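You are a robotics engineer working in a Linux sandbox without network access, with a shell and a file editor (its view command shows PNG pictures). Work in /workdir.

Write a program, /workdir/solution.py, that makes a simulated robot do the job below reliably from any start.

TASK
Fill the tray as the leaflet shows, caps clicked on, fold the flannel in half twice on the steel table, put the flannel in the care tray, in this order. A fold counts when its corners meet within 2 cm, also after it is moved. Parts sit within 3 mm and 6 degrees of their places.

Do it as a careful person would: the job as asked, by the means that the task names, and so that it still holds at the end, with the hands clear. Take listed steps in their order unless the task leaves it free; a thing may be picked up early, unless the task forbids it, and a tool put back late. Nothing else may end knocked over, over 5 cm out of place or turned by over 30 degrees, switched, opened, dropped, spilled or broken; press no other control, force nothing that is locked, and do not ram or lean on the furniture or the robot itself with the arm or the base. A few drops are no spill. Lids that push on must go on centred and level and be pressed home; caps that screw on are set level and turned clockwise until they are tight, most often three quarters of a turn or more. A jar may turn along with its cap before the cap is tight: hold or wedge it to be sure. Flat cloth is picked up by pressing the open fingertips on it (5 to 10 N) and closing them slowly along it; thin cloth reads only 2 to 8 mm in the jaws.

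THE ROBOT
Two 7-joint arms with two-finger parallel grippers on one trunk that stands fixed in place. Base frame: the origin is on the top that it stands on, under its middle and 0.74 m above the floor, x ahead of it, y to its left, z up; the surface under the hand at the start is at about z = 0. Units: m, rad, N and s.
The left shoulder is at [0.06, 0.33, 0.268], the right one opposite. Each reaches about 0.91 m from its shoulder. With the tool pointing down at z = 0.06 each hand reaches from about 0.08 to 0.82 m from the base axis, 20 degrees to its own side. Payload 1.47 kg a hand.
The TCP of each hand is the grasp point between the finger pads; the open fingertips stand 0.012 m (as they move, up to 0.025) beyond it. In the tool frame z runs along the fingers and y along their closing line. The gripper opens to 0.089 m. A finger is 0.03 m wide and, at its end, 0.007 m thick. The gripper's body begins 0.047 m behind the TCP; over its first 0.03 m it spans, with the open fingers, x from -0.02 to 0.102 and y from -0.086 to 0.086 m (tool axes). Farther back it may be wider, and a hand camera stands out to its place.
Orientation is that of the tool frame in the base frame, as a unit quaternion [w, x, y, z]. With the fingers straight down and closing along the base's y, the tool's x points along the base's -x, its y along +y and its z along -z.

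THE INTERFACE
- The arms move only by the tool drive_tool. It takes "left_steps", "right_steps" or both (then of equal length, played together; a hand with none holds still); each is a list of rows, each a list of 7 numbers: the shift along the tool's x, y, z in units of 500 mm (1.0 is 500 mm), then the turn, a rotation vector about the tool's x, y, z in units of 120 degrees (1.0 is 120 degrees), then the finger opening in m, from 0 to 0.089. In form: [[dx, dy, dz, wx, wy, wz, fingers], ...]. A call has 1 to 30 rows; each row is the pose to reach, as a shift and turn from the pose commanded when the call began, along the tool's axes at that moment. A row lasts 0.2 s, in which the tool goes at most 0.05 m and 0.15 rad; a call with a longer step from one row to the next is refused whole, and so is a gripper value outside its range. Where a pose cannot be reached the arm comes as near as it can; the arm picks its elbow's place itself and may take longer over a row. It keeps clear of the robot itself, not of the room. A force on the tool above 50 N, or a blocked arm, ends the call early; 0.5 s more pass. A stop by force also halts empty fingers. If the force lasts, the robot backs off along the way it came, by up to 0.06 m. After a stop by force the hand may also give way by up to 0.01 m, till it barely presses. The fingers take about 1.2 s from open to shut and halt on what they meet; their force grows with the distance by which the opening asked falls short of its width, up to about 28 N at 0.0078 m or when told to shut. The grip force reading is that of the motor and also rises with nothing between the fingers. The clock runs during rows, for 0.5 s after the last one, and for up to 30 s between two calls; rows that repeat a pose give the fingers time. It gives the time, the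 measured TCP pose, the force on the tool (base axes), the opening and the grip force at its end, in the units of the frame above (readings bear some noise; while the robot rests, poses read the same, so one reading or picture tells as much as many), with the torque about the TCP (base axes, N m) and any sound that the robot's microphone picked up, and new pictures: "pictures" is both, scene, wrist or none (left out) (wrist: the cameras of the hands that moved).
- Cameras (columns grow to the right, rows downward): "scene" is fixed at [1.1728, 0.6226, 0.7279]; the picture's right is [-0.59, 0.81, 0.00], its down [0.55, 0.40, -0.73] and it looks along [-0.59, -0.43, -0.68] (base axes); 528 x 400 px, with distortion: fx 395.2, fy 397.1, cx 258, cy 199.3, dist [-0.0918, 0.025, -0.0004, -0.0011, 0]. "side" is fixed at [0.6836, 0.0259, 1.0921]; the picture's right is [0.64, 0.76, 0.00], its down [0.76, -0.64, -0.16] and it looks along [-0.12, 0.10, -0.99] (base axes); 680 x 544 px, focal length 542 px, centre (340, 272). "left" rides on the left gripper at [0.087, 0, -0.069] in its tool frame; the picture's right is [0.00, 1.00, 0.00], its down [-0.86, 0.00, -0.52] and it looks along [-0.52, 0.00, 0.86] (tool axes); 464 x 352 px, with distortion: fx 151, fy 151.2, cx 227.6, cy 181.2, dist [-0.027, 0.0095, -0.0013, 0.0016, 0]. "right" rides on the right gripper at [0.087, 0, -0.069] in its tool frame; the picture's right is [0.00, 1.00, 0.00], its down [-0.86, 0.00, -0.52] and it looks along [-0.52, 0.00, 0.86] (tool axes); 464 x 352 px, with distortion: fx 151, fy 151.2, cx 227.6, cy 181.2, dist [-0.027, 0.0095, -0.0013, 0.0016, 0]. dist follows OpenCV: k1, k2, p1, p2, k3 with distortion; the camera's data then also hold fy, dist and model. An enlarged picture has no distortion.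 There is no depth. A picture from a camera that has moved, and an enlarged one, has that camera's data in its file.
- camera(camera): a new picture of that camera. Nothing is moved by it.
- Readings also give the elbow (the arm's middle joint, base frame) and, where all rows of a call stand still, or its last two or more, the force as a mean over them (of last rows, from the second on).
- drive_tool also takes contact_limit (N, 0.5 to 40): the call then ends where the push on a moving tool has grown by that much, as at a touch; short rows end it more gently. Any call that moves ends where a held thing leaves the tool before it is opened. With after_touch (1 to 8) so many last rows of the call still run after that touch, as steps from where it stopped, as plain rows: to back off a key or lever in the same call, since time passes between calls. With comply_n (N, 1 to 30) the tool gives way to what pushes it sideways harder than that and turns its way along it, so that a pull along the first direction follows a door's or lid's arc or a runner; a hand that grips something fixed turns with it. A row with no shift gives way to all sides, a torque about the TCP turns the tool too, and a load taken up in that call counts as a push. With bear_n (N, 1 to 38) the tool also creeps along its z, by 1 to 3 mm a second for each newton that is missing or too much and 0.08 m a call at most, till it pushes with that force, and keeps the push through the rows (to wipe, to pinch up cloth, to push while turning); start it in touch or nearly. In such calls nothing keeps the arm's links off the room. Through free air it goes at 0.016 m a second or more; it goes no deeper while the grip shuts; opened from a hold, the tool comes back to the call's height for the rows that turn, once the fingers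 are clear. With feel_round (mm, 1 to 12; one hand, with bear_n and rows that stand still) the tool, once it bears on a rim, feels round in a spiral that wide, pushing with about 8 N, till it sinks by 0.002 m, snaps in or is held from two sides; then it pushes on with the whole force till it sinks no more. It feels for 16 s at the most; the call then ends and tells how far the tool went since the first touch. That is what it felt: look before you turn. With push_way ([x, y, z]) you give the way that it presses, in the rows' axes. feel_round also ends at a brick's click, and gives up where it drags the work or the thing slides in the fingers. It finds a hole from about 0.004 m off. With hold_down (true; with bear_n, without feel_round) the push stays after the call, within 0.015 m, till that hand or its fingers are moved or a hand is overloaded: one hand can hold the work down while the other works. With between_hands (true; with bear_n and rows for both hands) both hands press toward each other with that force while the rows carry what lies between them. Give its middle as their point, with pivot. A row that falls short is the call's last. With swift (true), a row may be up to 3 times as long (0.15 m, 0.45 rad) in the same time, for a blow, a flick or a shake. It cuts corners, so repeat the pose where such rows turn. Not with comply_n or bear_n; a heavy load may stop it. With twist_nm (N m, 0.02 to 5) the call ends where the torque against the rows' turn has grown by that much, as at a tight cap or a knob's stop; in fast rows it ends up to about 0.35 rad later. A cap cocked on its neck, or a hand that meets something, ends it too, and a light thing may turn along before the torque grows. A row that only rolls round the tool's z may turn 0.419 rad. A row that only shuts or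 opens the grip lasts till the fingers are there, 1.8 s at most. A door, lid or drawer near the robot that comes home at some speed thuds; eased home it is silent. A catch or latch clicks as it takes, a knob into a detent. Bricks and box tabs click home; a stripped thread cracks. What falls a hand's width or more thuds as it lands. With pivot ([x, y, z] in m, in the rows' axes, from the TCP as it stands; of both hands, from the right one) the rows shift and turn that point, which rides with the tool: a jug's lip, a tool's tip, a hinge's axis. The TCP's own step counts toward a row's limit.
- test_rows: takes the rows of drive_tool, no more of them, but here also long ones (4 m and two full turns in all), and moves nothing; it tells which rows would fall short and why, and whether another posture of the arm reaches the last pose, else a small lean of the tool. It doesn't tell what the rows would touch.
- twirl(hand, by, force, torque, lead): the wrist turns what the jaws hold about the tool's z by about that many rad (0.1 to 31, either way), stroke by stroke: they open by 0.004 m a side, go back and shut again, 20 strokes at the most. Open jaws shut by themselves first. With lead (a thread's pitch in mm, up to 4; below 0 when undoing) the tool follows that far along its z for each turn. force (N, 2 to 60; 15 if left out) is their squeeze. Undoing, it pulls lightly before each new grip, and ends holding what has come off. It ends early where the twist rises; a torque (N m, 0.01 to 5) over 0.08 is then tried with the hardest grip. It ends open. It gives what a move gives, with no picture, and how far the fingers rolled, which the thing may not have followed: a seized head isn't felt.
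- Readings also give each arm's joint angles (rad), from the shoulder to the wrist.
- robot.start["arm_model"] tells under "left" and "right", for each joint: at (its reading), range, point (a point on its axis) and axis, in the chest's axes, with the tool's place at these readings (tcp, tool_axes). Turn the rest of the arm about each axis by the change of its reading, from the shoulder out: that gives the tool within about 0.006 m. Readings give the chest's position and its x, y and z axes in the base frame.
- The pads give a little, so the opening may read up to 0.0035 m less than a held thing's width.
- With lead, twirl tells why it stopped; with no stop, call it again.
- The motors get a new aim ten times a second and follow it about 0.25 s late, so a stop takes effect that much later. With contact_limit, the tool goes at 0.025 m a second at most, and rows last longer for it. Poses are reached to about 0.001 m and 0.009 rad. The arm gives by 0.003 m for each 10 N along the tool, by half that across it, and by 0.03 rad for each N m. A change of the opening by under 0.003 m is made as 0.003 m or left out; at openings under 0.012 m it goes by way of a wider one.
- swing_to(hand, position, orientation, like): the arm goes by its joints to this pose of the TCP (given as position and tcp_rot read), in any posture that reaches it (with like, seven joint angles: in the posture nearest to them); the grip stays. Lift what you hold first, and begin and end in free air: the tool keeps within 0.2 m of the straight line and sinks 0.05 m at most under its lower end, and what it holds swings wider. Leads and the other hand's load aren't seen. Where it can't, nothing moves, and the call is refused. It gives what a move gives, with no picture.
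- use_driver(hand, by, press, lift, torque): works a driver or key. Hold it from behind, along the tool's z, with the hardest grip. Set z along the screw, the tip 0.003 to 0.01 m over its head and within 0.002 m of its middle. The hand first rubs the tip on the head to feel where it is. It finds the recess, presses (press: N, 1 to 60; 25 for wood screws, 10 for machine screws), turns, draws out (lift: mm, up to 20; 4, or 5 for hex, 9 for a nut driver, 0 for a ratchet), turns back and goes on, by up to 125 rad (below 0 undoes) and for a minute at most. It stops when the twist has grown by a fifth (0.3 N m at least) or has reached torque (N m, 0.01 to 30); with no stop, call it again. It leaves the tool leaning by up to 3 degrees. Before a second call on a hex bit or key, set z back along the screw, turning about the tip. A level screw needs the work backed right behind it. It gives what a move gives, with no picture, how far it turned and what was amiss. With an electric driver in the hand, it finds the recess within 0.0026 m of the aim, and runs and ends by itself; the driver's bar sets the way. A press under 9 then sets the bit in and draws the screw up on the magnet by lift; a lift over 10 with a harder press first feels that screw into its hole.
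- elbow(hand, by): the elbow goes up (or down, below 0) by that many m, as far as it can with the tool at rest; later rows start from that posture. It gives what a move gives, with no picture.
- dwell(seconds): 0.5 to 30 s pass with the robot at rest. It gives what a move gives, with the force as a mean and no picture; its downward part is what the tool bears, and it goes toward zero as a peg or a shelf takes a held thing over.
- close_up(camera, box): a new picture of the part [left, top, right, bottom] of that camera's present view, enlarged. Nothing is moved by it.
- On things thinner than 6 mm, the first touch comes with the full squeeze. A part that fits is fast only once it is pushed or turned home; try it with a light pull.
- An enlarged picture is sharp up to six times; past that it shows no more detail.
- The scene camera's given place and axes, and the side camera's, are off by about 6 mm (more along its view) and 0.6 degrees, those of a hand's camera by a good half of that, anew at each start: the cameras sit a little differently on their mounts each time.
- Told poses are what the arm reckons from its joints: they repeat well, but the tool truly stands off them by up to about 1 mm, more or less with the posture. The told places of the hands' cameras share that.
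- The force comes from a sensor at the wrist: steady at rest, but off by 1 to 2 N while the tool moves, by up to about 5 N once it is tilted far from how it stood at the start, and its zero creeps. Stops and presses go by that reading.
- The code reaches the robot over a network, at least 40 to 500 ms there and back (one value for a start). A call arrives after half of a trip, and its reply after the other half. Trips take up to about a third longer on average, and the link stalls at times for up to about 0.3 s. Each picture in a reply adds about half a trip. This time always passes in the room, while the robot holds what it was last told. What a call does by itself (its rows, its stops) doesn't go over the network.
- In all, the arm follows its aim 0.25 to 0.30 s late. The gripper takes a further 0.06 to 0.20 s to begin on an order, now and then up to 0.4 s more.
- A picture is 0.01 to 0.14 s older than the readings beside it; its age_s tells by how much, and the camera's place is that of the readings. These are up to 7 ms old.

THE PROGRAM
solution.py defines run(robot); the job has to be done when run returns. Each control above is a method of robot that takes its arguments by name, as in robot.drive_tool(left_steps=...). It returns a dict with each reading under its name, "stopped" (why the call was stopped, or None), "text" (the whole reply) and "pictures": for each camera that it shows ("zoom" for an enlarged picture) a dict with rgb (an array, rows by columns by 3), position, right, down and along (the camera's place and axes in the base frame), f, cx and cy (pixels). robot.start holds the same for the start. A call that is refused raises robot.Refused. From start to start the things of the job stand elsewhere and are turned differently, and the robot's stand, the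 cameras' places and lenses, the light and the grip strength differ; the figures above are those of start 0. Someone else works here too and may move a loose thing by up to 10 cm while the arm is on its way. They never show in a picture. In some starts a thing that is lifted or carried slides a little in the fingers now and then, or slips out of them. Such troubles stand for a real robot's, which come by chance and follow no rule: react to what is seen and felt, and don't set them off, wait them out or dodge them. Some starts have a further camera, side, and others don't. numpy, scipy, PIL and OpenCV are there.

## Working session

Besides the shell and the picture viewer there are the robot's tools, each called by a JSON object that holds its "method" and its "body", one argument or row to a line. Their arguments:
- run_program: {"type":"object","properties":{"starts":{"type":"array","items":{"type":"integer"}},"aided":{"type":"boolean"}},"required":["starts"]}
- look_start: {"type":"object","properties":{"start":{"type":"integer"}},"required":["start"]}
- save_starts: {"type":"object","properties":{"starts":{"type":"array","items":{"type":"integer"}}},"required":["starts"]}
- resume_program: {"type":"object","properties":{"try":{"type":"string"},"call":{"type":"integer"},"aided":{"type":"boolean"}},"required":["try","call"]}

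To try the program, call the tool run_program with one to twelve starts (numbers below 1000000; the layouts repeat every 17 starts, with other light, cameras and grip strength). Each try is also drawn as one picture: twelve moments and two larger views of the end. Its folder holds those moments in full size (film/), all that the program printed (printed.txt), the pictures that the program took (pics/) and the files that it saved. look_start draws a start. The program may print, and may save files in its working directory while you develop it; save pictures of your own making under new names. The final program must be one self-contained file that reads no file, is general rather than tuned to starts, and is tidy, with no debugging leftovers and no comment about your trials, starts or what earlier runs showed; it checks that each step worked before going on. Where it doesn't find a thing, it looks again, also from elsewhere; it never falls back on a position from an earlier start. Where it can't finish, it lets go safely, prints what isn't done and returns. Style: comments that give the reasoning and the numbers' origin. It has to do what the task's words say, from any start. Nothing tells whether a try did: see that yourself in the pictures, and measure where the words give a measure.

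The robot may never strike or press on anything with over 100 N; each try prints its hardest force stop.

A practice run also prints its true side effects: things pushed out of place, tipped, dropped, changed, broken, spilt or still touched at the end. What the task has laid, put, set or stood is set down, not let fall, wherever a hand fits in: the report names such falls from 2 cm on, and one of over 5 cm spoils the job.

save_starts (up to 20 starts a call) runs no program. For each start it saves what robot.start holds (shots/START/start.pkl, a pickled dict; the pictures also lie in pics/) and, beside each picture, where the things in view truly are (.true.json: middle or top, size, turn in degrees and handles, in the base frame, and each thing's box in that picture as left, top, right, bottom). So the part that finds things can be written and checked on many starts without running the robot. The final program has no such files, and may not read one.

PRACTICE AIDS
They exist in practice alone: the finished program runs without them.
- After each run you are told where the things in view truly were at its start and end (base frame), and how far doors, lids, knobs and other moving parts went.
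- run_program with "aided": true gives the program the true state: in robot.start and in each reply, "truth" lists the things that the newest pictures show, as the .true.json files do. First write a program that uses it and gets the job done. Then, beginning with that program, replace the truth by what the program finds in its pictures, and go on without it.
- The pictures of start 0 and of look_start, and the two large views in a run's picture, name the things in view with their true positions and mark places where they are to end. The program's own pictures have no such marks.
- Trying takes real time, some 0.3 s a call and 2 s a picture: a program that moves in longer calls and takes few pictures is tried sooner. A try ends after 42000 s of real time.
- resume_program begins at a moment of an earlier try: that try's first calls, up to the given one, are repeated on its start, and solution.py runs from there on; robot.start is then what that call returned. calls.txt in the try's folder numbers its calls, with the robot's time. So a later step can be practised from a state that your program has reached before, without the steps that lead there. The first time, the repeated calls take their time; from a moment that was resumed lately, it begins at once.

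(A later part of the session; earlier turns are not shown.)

```bash
cd /workdir; cat w/vs.py; python3 w/vs.py 015 369,386,471,539 f1_patted,f2_over,f2_open,f2_patted .7; cat w/dev.py
```

```text
import sys,glob,cv2,numpy as np; sys.path.insert(0,'/workdir/w'); from dat import sheet
run,starts,tags=sys.argv[1],sys.argv[2].split(','),sys.argv[3].split(','); ims=[]
for s in starts:
    for t in tags:
        f=sorted(glob.glob(f'/workdir/runs/{run}_start{s}/v_*{t}.png')); im=cv2.imread(f[0])[...,::-1].copy() if f else np.zeros((400,528,3),np.uint8)
        cv2.putText(im,s+' '+t,(5,22),0,.8,(255,255,0),2); ims.append(im)
sheet(ims,int(sys.argv[5]) if len(sys.argv)>5 else len(tags),'/tmp/a.png',float(sys.argv[4]) if len(sys.argv)>4 else .6)
import pickle,traceback,builtins
np.set_printoptions(precision=3,suppress=True,linewidth=250)
LOG=open('log.txt','w'); DATA=[]; TRUTH={}; ST={'n':0,'tag':[],'arms':None,'shots':0}
def log(*a): LOG.write(f"[{ST['n']} {ST['arms'].now['t'] if ST['arms'] else 0:.0f}] "+' '.join(str(x) for x in a)+'\n'); LOG.flush()
def print(*a): log('PRINT',*a); builtins.print(*[str(x)[:150] for x in a])
NAME={('orange','bottle'):'antiseptic spray bottle',('blue','bottle'):'mouth drops bottle',('white','bottle'):'wound gel jar',('yellow','bottle'):'wound powder shaker',('red','bottle'):'swab tube'}
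def tname(p): return NAME.get((p.colour,p.kind),str(p))
mm=lambda x:np.round(np.array(x)*1e3).astype(int).tolist()
_call=Arms.call
def call(self,control,**kw):
    ST['arms']=self; ST['n']+=1
    try: r=_call(self,control,**kw)
    except Refusal as e: log('REFUSED',control,str(e)[:150]); raise
    for t in r.get('truth') or []:
        o=TRUTH.get(t['name'])
        if o and 'centre' in t and t['name'] not in('flannel',ST.get('cur')) and np.linalg.norm(np.array(t['centre'])-o['centre'])>.004: log('   MOVED',t['name'],o['centre'],t['centre'])
        TRUTH[t['name']]=t
    st=r.get('stopped')
    if (st and 'as much as was asked' not in st) or r.get('heard') or control=='swing_to' or 'feel_round' in kw: log('   ',ST['tag'][-1:],control,'feel'*('feel_round' in kw),st and st[:150],r.get('heard',''))
    if 'short' in r.get('text',''): log('   SHORT',ST['tag'][-1:],[l[:200] for l in r['text'].splitlines() if 'short' in l][:1])
    return r
Arms.call=call
_view=Eyes.view
def view(self,picture):
    v=_view(self,picture)
    if picture['rgb'] is not self.arms.robot.start['pictures']['left']['rgb']:
        DATA.append(dict(n=ST['n'],tag='/'.join(ST['tag']),cur=ST.get('cur'),pic=dict(picture,rgb=cv2.imencode('.png',picture['rgb'])[1]),tool=v.tool,mount=self.mount,truth=dict(TRUTH)))
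    return v
Eyes.view=view
def wrap(cls,name,after=None,before=None):
    f=getattr(cls,name)
    def g(s,*a,**k):
        ST['tag'].append(name)
        try:
            before and before(s,*a); o=f(s,*a,**k); after and after(s,o,*a); return o
        finally: ST['tag'].pop()
    setattr(cls,name,g)
def err(p):
    t=TRUTH.get(tname(p)); return mm(p.middle-t['centre']) if t else '?'
def cloth(scene):
    t=TRUTH.get('flannel')
    return (mm(scene.table.to_own(t['own_corners'])),t['lies_open'],t['top_z']) if t else ''
def shot(s,tag,C,r=.2):
    if not SHOTS: return
    c=s.arms.robot.start['pictures']['scene']; d=np.array(C)-c['position']; z=d@c['along']; x=np.array([d@c['right'],d@c['down']])/z*c['f']+[c['cx'],c['cy']]; h=min(r/z*c['f'],199)*np.array([1.32,1]); x=np.clip(x,h,np.array([528,400])-h)
    p=s.arms.call('close_up',camera='scene',box=np.r_[x-h,x+h].astype(int).tolist())['pictures']['zoom']; cv2.imwrite(f"v_{ST['shots']:02d}_{tag}.png",p['rgb'][...,::-1]); ST['shots']+=1; log(' shot',tag,*cloth(s.scene))
SHOTS=True
def dump(s):
    sc=s.scene; fr=lambda f:(f.xy,f.yaw)
    pickle.dump(dict(table=fr(sc.table),tray=fr(sc.tray),leaflet=fr(sc.leaflet),mount=s.eyes.mount,xy=getattr(s,'xy',None),tried=getattr(s,'tried',[]),opening=s.arms.opening,placed=[str(p) for p in sc.placed],
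        start={k:(v if k!='pictures' else {c:dict(p,rgb=np.zeros((1,1,3))+0*np.zeros(1) if 0 else p['rgb'].shape) for c,p in v.items()}) for k,v in s.arms.robot.start.items() if k not in('truth','text')},now={k:v for k,v in s.arms.now.items() if k not in('truth','text','pictures','arm_model')}),open(f"state_{ST['n']}.pkl",'wb'))
for n in('survey','calibrate','find_tray','search'): wrap(Scout,n)
for n in('pick','insert','set_down','nudge'): wrap(Filler,n,before=lambda s,*a,n=n:n in('set_down','nudge') and log(' ',n))
wrap(Scout,'sort_out',lambda s,o,*a:log('sort_out',{k:err(p) for k,p in s.scene.loose.items() if not p.upright or err(p)=='?' or np.abs(err(p)).max()>4},'missing',[str(p) for p in PARTS if str(p) not in s.scene.loose and str(p) not in map(str,s.scene.placed)]))
wrap(Scout,'inspect',lambda s,o,p:log('  inspect',p,err(p),'->',o and (o.axis,err(o))))
wrap(Scout,'take_stock',lambda s,o:log('stock table',s.scene.table,'tray',mm(s.scene.tray.xy-TRUTH['care tray']['centre'][:2]) if TRUTH else '','mount',s.eyes.mount*1e3))
wrap(Filler,'bring',lambda s,o,p,*a:log('placed',p,err(s.scene.seat(p))),lambda s,p,*a:ST.update(cur=tname(p)))
wrap(Filler,'confirm',lambda s,o,p,*a:err(o)!='?' and np.abs(err(o)).max()>2 and log('  confirm',p,err(o)))
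wrap(Filler,'check_hold',lambda s,o,*a:log('  hold',err(s.carried()),'tilt',np.degrees(np.arccos(s.carried().axis[2])).round(1)))
wrap(Filler,'is_home',lambda s,o,p,*a:o or log('  not home',p))
wrap(Filler,'press',lambda s,o,p:log('  press',o))
wrap(Folder,'look',lambda s,o,f:(log('look',f,o.whole,'sides',mm(o.sides(s.scene.table.yaw)),'at',mm(s.scene.table.to_own(o.corners(s.scene.table.yaw))),'blunt',mm(cdist(o.corners(s.scene.table.yaw),o.points).min(1)),'truth',*cloth(s.scene)),dump(s)),lambda s,f:dump(s))
wrap(Folder,'choose_tips',lambda s,o,sh:log(' tips',{h:(mm(s.scene.table.to_own(xy)),round(np.degrees(a-s.scene.table.yaw))) for h,(xy,a) in o.items()}))
wrap(Folder,'from_above',lambda s,o,xy,a:log(' above',mm(s.scene.table.to_own(o[0])),round(np.degrees(o[1]-s.scene.table.yaw))))
wrap(Folder,'take',lambda s,o,p,*a:log(' take',ST['tag'][-2:-1],{h:(s.arms.width(h),mm(s.scene.table.to_own(s.arms.position(h))),s.arms.now[h+'_force'][2]) for h in p}))
wrap(Folder,'let_go',before=lambda s,hs,*a:(log(' let go',{h:(s.arms.width(h),mm(s.scene.table.to_own(s.arms.position(h)))) for h in hs}),shot(s,'letgo',np.mean([s.arms.position(h) for h in hs],0),.2 if len(hs)>1 else .15)))
for n in('spread','first_fold','second_fold','stow'): wrap(Folder,n,before=lambda s,*a,n=n:log(n))
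_run=run
def run(robot):
    for t in robot.start.get('truth') or []: TRUTH[t['name']]=t
    try: globals().get('setup',lambda r:0)(robot); _run(robot)
    except Exception: print('CRASH',traceback.format_exc()[-140:]); log(traceback.format_exc())
    finally: log('END'); pickle.dump(DATA,open('data.pkl','wb'))
```

View /tmp/a.png

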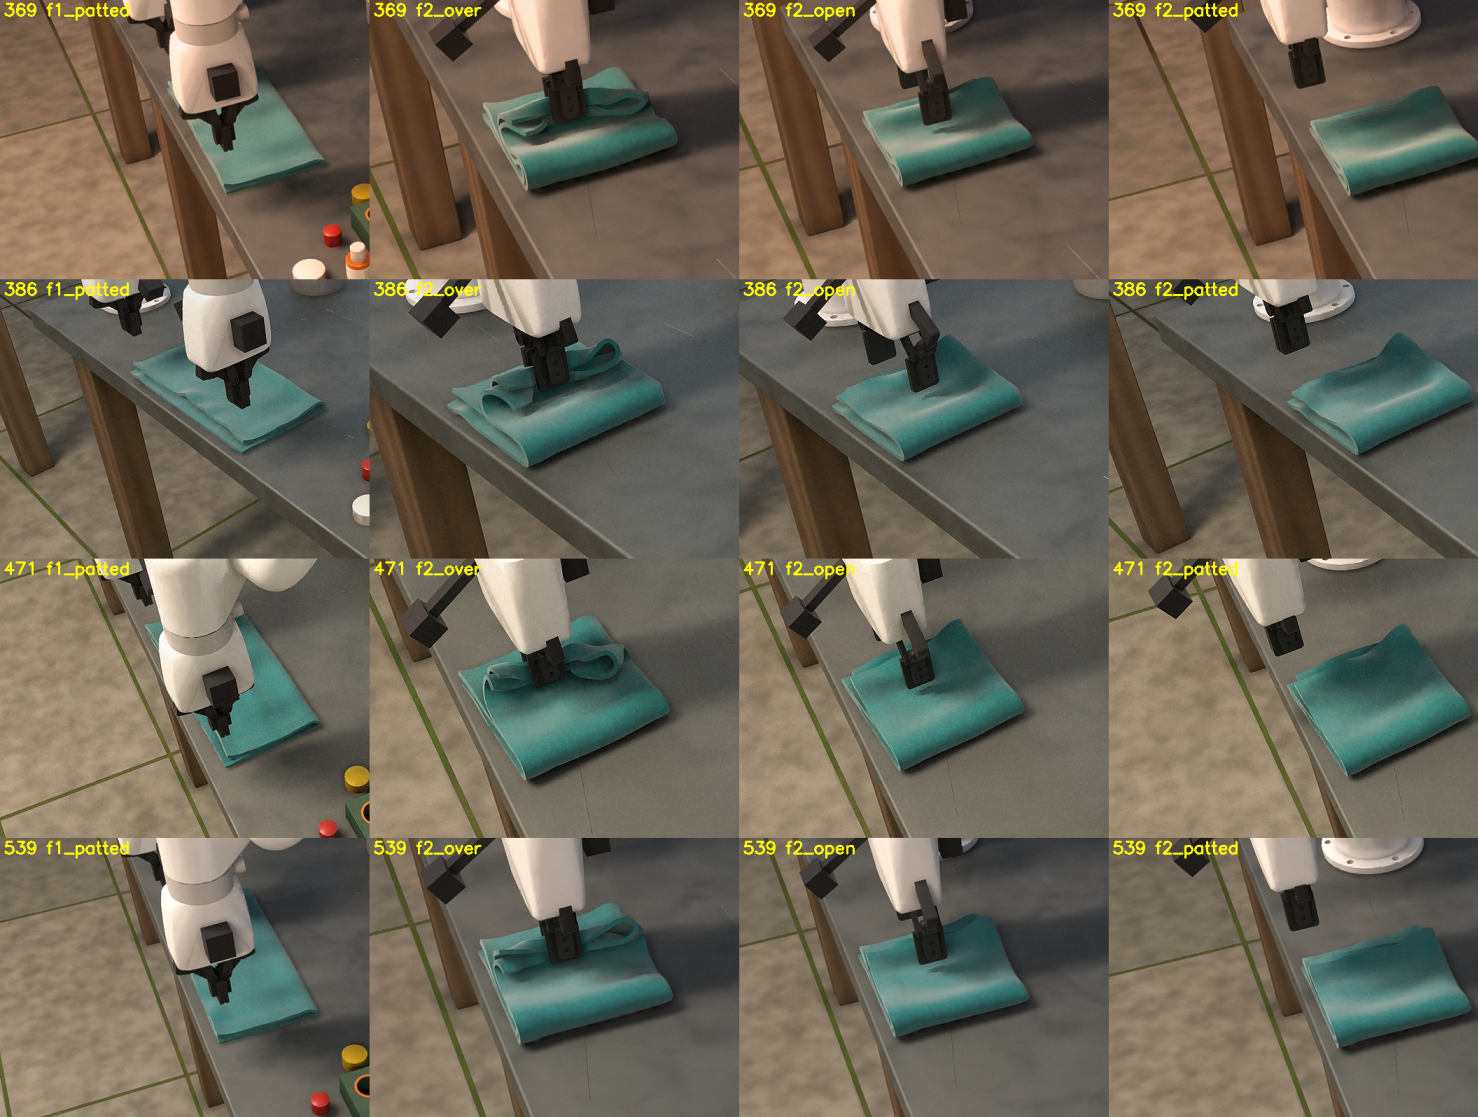

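```bash
cd /workdir; python3 w/vs.py 015 352,471,505 t_S1_taken,t_S1_hang,t_S1_open,t_S1_wiped .7; cp /tmp/a.png /tmp/b.png;  python3 w/vs.py 015 386,454,471 t_E1_taken,t_E1_hang,t_E1_open,t_E1_wiped .7; grep -h "took\|tipz\|  width" runs/015_start471/log.txt | cut -c1-150
```

```text
[36 75]   tipz [3, 2] [[-0.08, -0.13, -0.03], [0.01, -0.09, 0.01]]
[37 79]   took [(0.0064, 4, 6.0), (0.0073, 4, 6.6)]
[38 82]   widths [0.0064, 0.0064]
[57 113]   tipz [6] [[0.03, -0.01, 0.02]]
[58 117]   took [(0.0087, 4, 8.4)]
[59 120]   widths [0.0084]
[81 153]   tipz [11] [[0.21, -0.01, 0.06]]
[82 157]   took [(0.0137, 11, 10.2)]
[84 160]   width 0.0129
[100 184]   tipz [11] [[-0.02, 0.24, -0.05]]
[101 188]   took [(0.0176, 9, 9.0)]
[103 192]   width 0.0165
[119 218]   tipz [10] [[0.34, 0.35, 0.0]]
[120 230]   took [(0.0101, 10, 16.5)]
[122 233]   width 0.0101
```

View /tmp/b.png

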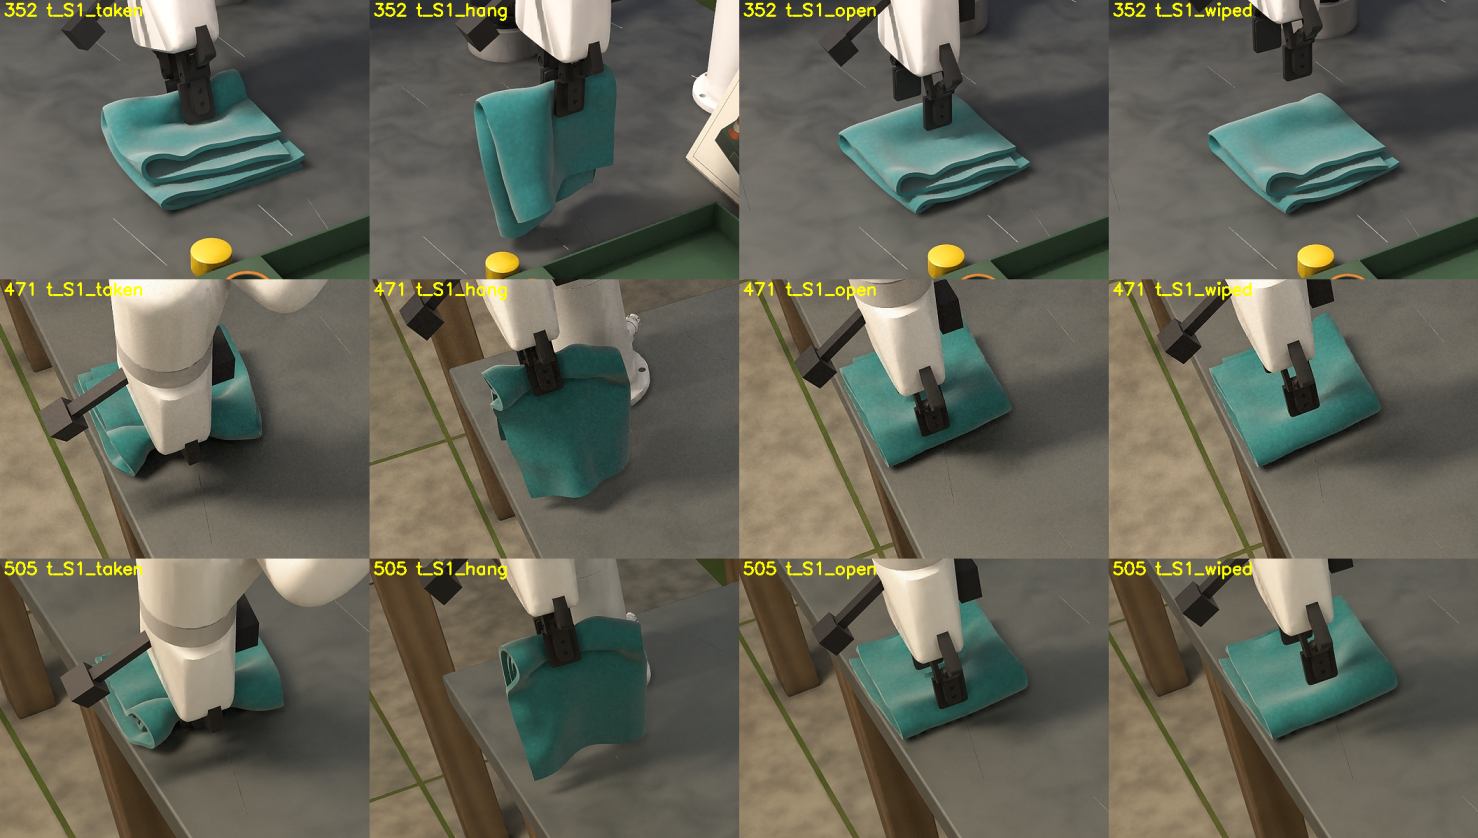

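View /tmp/a.png

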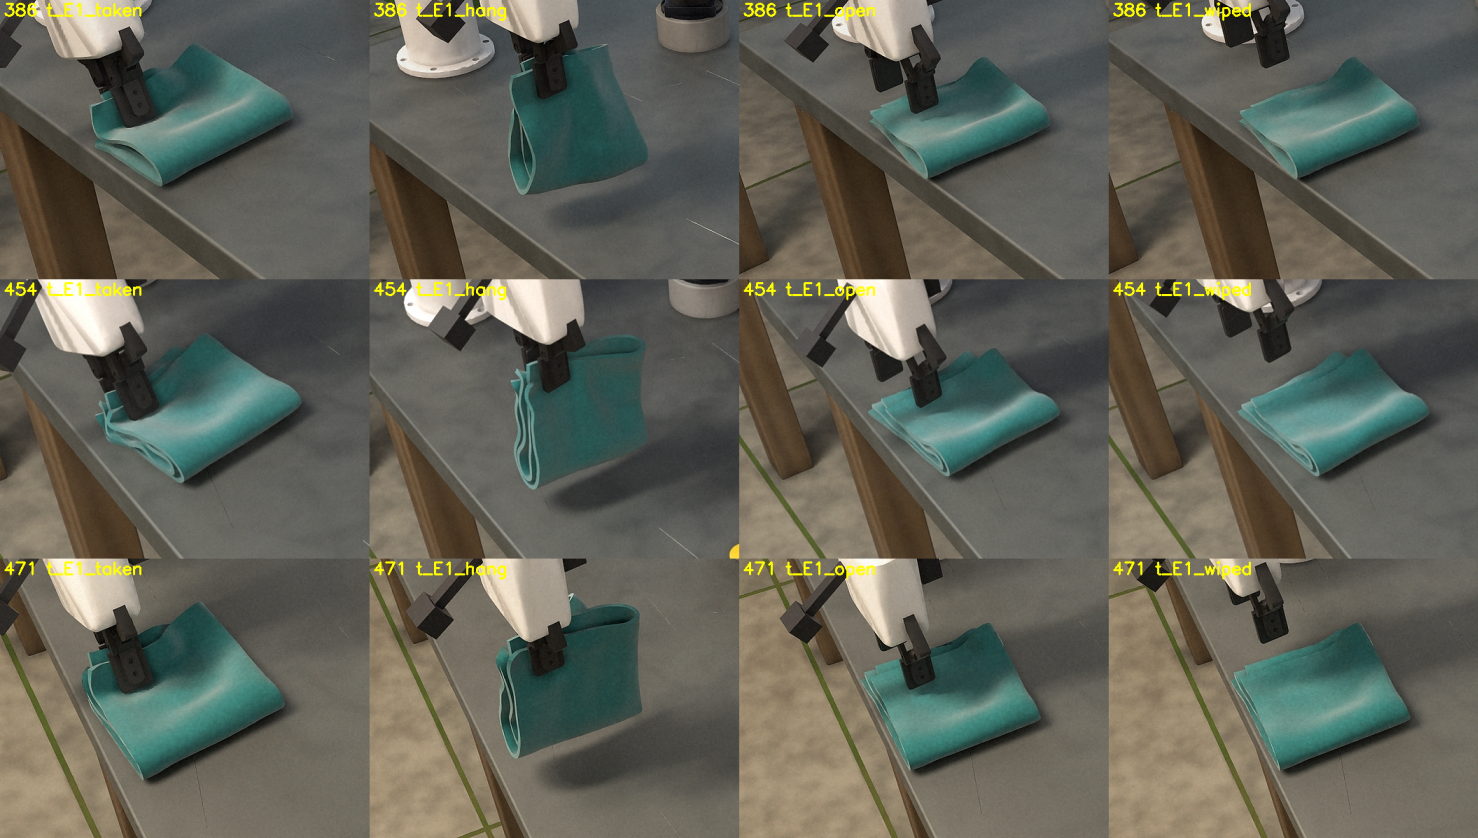

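```bash
cd /workdir; for s in 369 386 403 437 454 471 505 522 539; do echo "== $s"; grep -h "shot spread" runs/015_start$s/log.txt | tail -1 | cut -d' ' -f5-; grep -h "shot f1_open\|shot f1_patted\|shot f2_over\|shot f2_open" runs/015_start$s/log.txt | cut -d' ' -f5-; done
```

```text
== 369
spread [[32, 316, 6], [329, 315, 3], [333, 22, 3], [42, 24, 3]] 1.0 0.012
f1_open [[38, 23, 16], [330, 16, 16], [334, 17, 3], [42, 18, 3]] 0.5 0.02
f1_patted [[37, 21, 13], [330, 16, 14], [334, 16, 3], [41, 17, 3]] 0.5 0.016
f2_over [[13, 24, 13], [109, 29, 45], [124, 36, 38], [17, 20, 3]] 0.27 0.049
f2_open [[16, 23, 10], [31, 24, 17], [45, 21, 23], [18, 20, 3]] 0.28 0.033
== 386
spread [[35, 318, 6], [332, 318, 3], [332, 24, 3], [43, 25, 3]] 0.99 0.013
f1_open [[40, 26, 22], [327, 27, 17], [334, 16, 3], [42, 15, 3]] 0.53 0.022
f1_patted [[39, 24, 17], [327, 25, 14], [335, 16, 3], [41, 14, 3]] 0.53 0.017
f2_over [[23, 23, 16], [110, 36, 48], [122, 33, 33], [25, 14, 3]] 0.27 0.057
f2_open [[25, 21, 13], [25, 33, 16], [40, 17, 21], [27, 13, 3]] 0.27 0.044
== 403
spread [[16, 308, 7], [312, 322, 3], [330, 32, 3], [45, 15, 3]] 1.0 0.009
f1_open [[40, 17, 17], [328, 33, 18], [332, 28, 3], [45, 12, 3]] 0.51 0.022
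f1_patted [[39, 14, 13], [329, 32, 15], [333, 28, 3], [43, 11, 3]] 0.51 0.021
f2_over [[19, 7, 13], [112, 31, 42], [116, 27, 31], [24, 3, 3]] 0.27 0.046
f2_open [[23, 6, 12], [26, 24, 15], [45, 16, 26], [28, 4, 3]] 0.28 0.033
== 437
spread [[18, 308, 6], [314, 323, 3], [332, 31, 3], [46, 15, 3]] 1.0 0.01
f1_open [[42, 12, 19], [329, 33, 21], [333, 26, 3], [47, 7, 3]] 0.51 0.021
f1_patted [[42, 10, 15], [330, 31, 16], [336, 26, 3], [46, 7, 3]] 0.52 0.017
f2_over [[25, 10, 14], [119, 31, 51], [124, 29, 36], [29, 7, 3]] 0.27 0.056
f2_open [[25, 9, 9], [35, 14, 16], [52, 7, 25], [29, 7, 3]] 0.28 0.037
== 454
spread [[34, 318, 6], [330, 319, 3], [335, 29, 6], [47, 26, 3]] 0.99 0.01
f1_open [[41, 26, 16], [333, 25, 14], [334, 22, 4], [45, 21, 3]] 0.53 0.021
f1_patted [[40, 23, 12], [333, 24, 13], [334, 21, 4], [45, 21, 3]] 0.52 0.017
f2_over [[25, 26, 11], [107, 36, 42], [105, 29, 36], [29, 24, 3]] 0.27 0.048
f2_open [[24, 26, 9], [30, 31, 15], [49, 23, 22], [29, 24, 3]] 0.27 0.035
== 471
spread [[19, 311, 7], [315, 321, 3], [330, 30, 3], [44, 17, 3]] 1.0 0.01
f1_open [[40, 15, 23], [325, 36, 18], [330, 27, 3], [42, 13, 3]] 0.51 0.023
f1_patted [[40, 13, 17], [325, 35, 15], [332, 27, 3], [42, 12, 3]] 0.51 0.018
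f2_over [[28, 10, 16], [91, 38, 54], [92, 29, 42], [30, 11, 3]] 0.26 0.054
f2_open [[28, 10, 10], [25, 23, 15], [42, 17, 23], [30, 10, 3]] 0.26 0.036
== 505
spread [[33, 19, 5], [30, 311, 3], [324, 309, 3], [315, 15, 3]] 0.98 0.013
f1_open [[28, 12, 5], [28, 20, 16], [316, 14, 16], [317, 8, 3]] 0.49 0.02
f1_patted [[28, 12, 5], [28, 19, 13], [316, 12, 13], [318, 7, 3]] 0.5 0.02
f2_over [[6, 12, 5], [8, 19, 13], [96, 30, 39], [105, 39, 28]] 0.27 0.058
f2_open [[8, 12, 5], [8, 19, 12], [16, 24, 17], [33, 23, 34]] 0.27 0.043
== 522
spread [[8, 310, 6], [304, 327, 3], [329, 36, 7], [42, 16, 7]] 1.0 0.01
f1_open [[42, 6, 21], [325, 34, 17], [331, 24, 5], [47, 2, 9]] 0.51 0.021
f1_patted [[42, 4, 16], [326, 33, 15], [332, 24, 5], [46, 1, 8]] 0.51 0.017
f2_over [[17, 2, 13], [95, 18, 43], [117, 24, 34], [21, 0, 8]] 0.27 0.052
f2_open [[15, 1, 13], [24, 10, 17], [37, 0, 21], [18, -1, 8]] 0.27 0.038
== 539
spread [[26, 315, 5], [322, 321, 3], [330, 29, 3], [43, 21, 3]] 1.0 0.011
f1_open [[37, 21, 17], [329, 21, 14], [330, 21, 3], [42, 15, 3]] 0.5 0.021
f1_patted [[37, 19, 13], [329, 19, 14], [332, 19, 3], [40, 14, 3]] 0.5 0.017
f2_over [[13, 17, 13], [88, 25, 51], [97, 24, 33], [16, 14, 3]] 0.27 0.053
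f2_open [[13, 17, 11], [28, 23, 18], [47, 19, 26], [16, 14, 3]] 0.28 0.036
```

```bash
cd /workdir; cat w/src/a_head.py w/src/b_arms.py
```

```text
"""Fill the care tray, cap the bottles, fold the flannel twice and lay it in the tray.

The leaflet shows each bottle in the socket that is ringed in its colour, and then
each cap on the bottle of its colour.  The left hand does that work and its camera
does the looking; the right hand joins in for the flannel.

A pose is [x, y, z, yaw, pitch, roll, opening].  Yaw is the heading of the hand's
camera side, and a positive pitch leans the fingers toward that side.  In a pose
that is asked for, KEEP leaves a value as it is.  Units are m, rad and N.
"""
from dataclasses import dataclass, field, replace
from functools import cached_property

import cv2
import numpy as np
from scipy.ndimage import gaussian_filter, label, maximum_filter
from scipy.optimize import least_squares
from scipy.spatial import cKDTree
from scipy.spatial.distance import cdist
from scipy.spatial.transform import Rotation

rad = np.radians
KEEP = np.nan
UP = np.array([0.0, 0.0, 1.0])
FLAT = np.eye(3)[:2]
SQUARE = np.array([[-1.0, -1], [1, -1], [1, 1], [-1, 1]])

# The robot, from its description.
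HANDS = ("left", "right")
SHOULDER = {"left": np.array([0.06, 0.33, 0.268]), "right": np.array([0.06, -0.33, 0.268])}
CAMERA_AT = np.array([0.087, 0.0, -0.069])
CAMERA_AXES = np.array([[0, 1, 0], [-0.8557, 0, -0.5174], [-0.5174, 0, 0.8557]])
WIDE = 0.089

# The tray, measured in its own frame: x runs along the row of sockets.
TRAY_HALF = np.array([0.125, 0.1375])
DECK_Z = 0.035  # with the rings on it
FLOOR_Z = 0.004
SEAT_Z = 0.012  # the bottom of a socket
ROW_Y = -0.109
BAY_Y = 0.0275
BAY_HALF = np.array([0.12, 0.105])
SOCKET_X = {"orange": -0.0940, "blue": -0.0483, "white": -0.0005, "yellow": 0.0513, "red": 0.0970}
RING_EDGES = (0.0008, 0.0041)  # a ring's inner and outer edge, beyond its bottle's radius

# The parts, measured in close pictures: a bottle's radius, height, neck radius and
# shoulder height, and its cap's radius and height.
SIZES = {
    "orange": (0.015, 0.084, 0.009, 0.066, 0.015, 0.026),
    "blue": (0.013, 0.072, 0.007, 0.056, 0.013, 0.024),
    "white": (0.019, 0.052, 0.016, 0.044, 0.020, 0.016),
    "yellow": (0.017, 0.066, 0.013, 0.056, 0.017, 0.018),
    "red": (0.011, 0.076, 0.008, 0.064, 0.012, 0.020),
}

# Hue (middle, half width, in degrees) and least saturation of each colour.
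HUES = {
    "red": (2, 12, 0.35),
    "orange": (24, 10, 0.40),
    "yellow": (50, 15, 0.40),
    "green": (115, 40, 0.14),
    "blue": (222, 16, 0.38),
}


class Trouble(Exception):
    """A step did not work."""


class Refusal(Trouble):
    """The robot would not take a call, and nothing moved."""


def unit(vector):
    return vector / np.maximum(np.linalg.norm(vector, axis=-1, keepdims=True), 1e-12)


def way(angle):
    return np.stack([np.cos(angle), np.sin(angle)], -1)


def heading(vector):
    return np.arctan2(vector[1], vector[0])


def across(vector):
    """The vector turned a quarter to the left."""
    return np.stack([-vector[..., 1], vector[..., 0]], -1)


def nearest_turn(angle, near, period=2 * np.pi):
    """The angle, plus the multiple of period that brings it closest to near."""
    return near + (angle - near + period / 2) % period - period / 2


def at_height(points, z):
    points = np.asarray(points, float)[..., :2]
    return np.concatenate([points, np.broadcast_to(z, points.shape[:-1])[..., None]], -1)


def grid(*axes):
    return np.stack(np.meshgrid(*axes, indexing="ij"), -1).reshape(-1, len(axes))


def span(reach, step):
    count = int(round(reach / step))
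    return np.arange(-count, count + 1) * step


def largest_patch(mask, size):
    """The largest patch of a mask, without what is thinner than this many cells."""
    patches, _ = label(cv2.morphologyEx(mask.astype(np.uint8), cv2.MORPH_OPEN, np.ones((size, size), np.uint8)))
    return patches == 1 + np.bincount(patches.ravel(), minlength=2)[1:].argmax()


def best(options):
    """Of (score, thing) pairs, the pair with the highest score."""
    return max(options, key=lambda option: option[0])


def tool_axes(yaw, pitch=0.0, roll=0.0):
    down = Rotation.from_euler("z", yaw).as_matrix() * [1, -1, -1]
    return down @ Rotation.from_euler("YX", [pitch, roll]).as_matrix()


def azimuth(hand, point):
    return heading(np.asarray(point)[:2] - SHOULDER[hand][:2])


def tip_length(opening):
    """How far the fingertips stand beyond the TCP; they swing forward as they shut."""
    return np.interp(opening, [0, 0.03, 0.05, 0.07, WIDE], [0.025, 0.0248, 0.0227, 0.0185, 0.012])


# ---------------------------------------------------------------- moving


class Arms:
    """The robot's controls, with poses in the base frame and the newest readings."""

    def __init__(self, robot):
        self.robot = robot
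        self.now = dict(robot.start)
        self.heard = []
        self.opening = {hand: min(WIDE, robot.start[hand + "_width"]) for hand in HANDS}

    def call(self, control, **arguments):
        try:
            reply = getattr(self.robot, control)(**arguments)
        except self.robot.Refused as refusal:
            raise Refusal(refusal) from None
        self.now.update(reply)
        self.heard += reply.get("heard", "").replace(",", " ").split()
        return reply

    def position(self, hand):
        return np.array(self.now[hand + "_position"], float)

    def axes(self, hand):
        return Rotation.from_quat(np.roll(self.now[hand + "_tcp_rot"], -1)).as_matrix()

    def joints(self, hand):
        return np.array(self.now[hand + "_joint angles"], float)

    def width(self, hand):
        return self.now[hand + "_width"]

    def pose(self, hand):
        """The present pose, with the yaw unwound as the last joint has it."""
        axes, position = self.axes(hand), self.position(hand)
        wound = azimuth(hand, position) + self.joints(hand)[6] * (1 if hand == "left" else -1)
        yaw = nearest_turn(np.arctan2(axes[0, 1], -axes[1, 1]), wound)
        pitch, roll, _ = Rotation.from_matrix(tool_axes(yaw).T @ axes).as_euler("YXZ")
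        return np.array([*position, yaw, pitch, roll, self.opening[hand]])

    def rows(self, paths, step):
        """Each hand's list of poses, cut into rows along straight lines and in step."""
        rows = {hand: [self.pose(hand)] for hand in paths}
        for goals in zip(*paths.values()):
            legs = [np.nan_to_num(np.array(goal, float) - rows[hand][-1]) for hand, goal in zip(paths, goals)]
            need = max(max(np.linalg.norm(leg[:3]) / step, np.abs(leg[3:6]).sum() / 0.14) for leg in legs)
            count = max(1, int(np.ceil(need)))
            for hand, leg in zip(paths, legs):
                rows[hand] += list(rows[hand][-1] + np.outer(np.arange(1, count + 1) / count, leg))
        return {hand: np.array(poses[1:]) for hand, poses in rows.items()}

    def move(self, paths, step=0.045, **options):
        """Take each hand through its poses.  Only a contact_limit may end that early."""
        rows = self.rows(paths, step)
        while True:
            # A call has 30 rows at most, and its turn must stay under half a circle.
            count = min(30, *(np.sum(np.cumprod(np.abs(poses[:, 3] - self.pose(hand)[3]) < 2.7))
                              for hand, poses in rows.items()))
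            steps = {hand + "_steps": self.steps(hand, poses[:count]) for hand, poses in rows.items()}
            aims = {hand: poses[count - 1] for hand, poses in rows.items()}
            reply = self.call("drive_tool", **steps, **options)
            for hand, poses in rows.items():
                self.opening[hand] = aims[hand][6]
                rows[hand] = poses[count:]
            if reply["stopped"] and "contact_limit" not in options:
                raise Trouble(reply["stopped"])
            if "out of reach" in reply["text"] and not self.arrived(aims):
                raise Trouble("the arm does not get there")
            if reply["stopped"] or not len(rows[hand]):
                return reply

    def arrived(self, aims):
        return all(np.linalg.norm(self.position(hand) - pose[:3]) < 0.004
                   and np.trace(self.axes(hand).T @ tool_axes(*pose[3:6])) > 1 + 2 * np.cos(0.04) for hand, pose in aims.items())

    def steps(self, hand, poses):
        """Poses as the rows of drive_tool: shifts in 0.5 m and turns in 120 degrees."""
        position, axes = self.position(hand), self.axes(hand)
        return [np.r_[(pose[:3] - position) @ axes / 0.5,
                      Rotation.from_matrix(axes.T @ tool_axes(*pose[3:6])).as_rotvec() / rad(120),
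                      np.clip(pose[6], 0, WIDE)].tolist() for pose in poses]

    def to(self, hand, xy=(KEEP, KEEP), z=KEEP, yaw=KEEP, pitch=KEEP, roll=KEEP, opening=KEEP, **options):
        return self.move({hand: [[*xy[:2], z, yaw, pitch, roll, opening]]}, **options)

    def fingers(self, hands, opening):
        for hand in hands:
            self.opening[hand] = opening
        return self.call("drive_tool", **{hand + "_steps": [[0, 0, 0, 0, 0, 0, opening]] for hand in hands})

    def links(self, hand, joints):
        """The TCP, the tool's axes and each joint's point and axis, by the robot's arm model."""
        model = self.robot.start["arm_model"][hand]
        turn, shift = np.eye(3), np.array(self.robot.start["chest position"], float)
        points, axes = np.array(model["point"]), unit(np.array(model["axis"]))
        for i, angle in enumerate(joints - model["at"]):
            own = turn @ cv2.Rodrigues(axes[i] * angle)[0]
            shift = shift + (turn - own) @ points[i]
            turn = own
            points[i], axes[i] = turn @ points[i] + shift, turn @ axes[i]
        return turn @ model["tcp"] + shift, turn @ np.array(model["tool_axes"]).T, points, axes

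    def solve(self, hand, joints, pose, free=slice(None), rounds=2):
        """The joint angles for a pose, by the least change of the free joints."""
        joints = np.array(joints)
        for _ in range(rounds):
            position, turned, points, axes = self.links(hand, joints)
            miss = np.r_[pose[:3] - position, cv2.Rodrigues(tool_axes(*pose[3:6]) @ turned.T)[0].ravel()]
            rates = np.c_[np.cross(axes, position - points), axes][free].T
            change = rates.T @ np.linalg.solve(rates @ rates.T + 1e-4 * np.eye(6), miss)
            joints[free] += change / max(1.0, np.abs(change).max() / 0.4)
        return joints

    def foresee(self, hand, joints, path):
        """The joint angles along a path: the robot, too, changes its joints as little as it can."""
        course = [joints]
        for pose in self.rows({hand: path}, 0.045)[hand]:
            course.append(self.solve(hand, course[-1], pose))
        return course

    def twisted(self, hand, pose, twist):
        """Joint angles for a pose, elbow up, with the upper arm twisted by this much."""
        toward, side = azimuth(hand, pose), 1 if hand == "left" else -1
        joints = np.array([-side * toward, 0.3, 0, 1.8, 0, 1.0, side * (pose[3] - toward)])
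        for share in (0, 0.5, 1):
            joints[2] = share * twist
            joints = self.solve(hand, joints, pose, [0, 1, 3, 4, 5, 6], 8)
        return joints

    def swing(self, hand, joints):
        """Change to this posture with the tool where it is; tells whether the robot did."""
        try:
            reply = self.call("swing_to", hand=hand, position=self.now[hand + "_position"],
                              orientation=self.now[hand + "_tcp_rot"], like=joints.tolist())
        except Refusal:
            return False
        if reply["stopped"]:
            raise Trouble(reply["stopped"])
        return True
```

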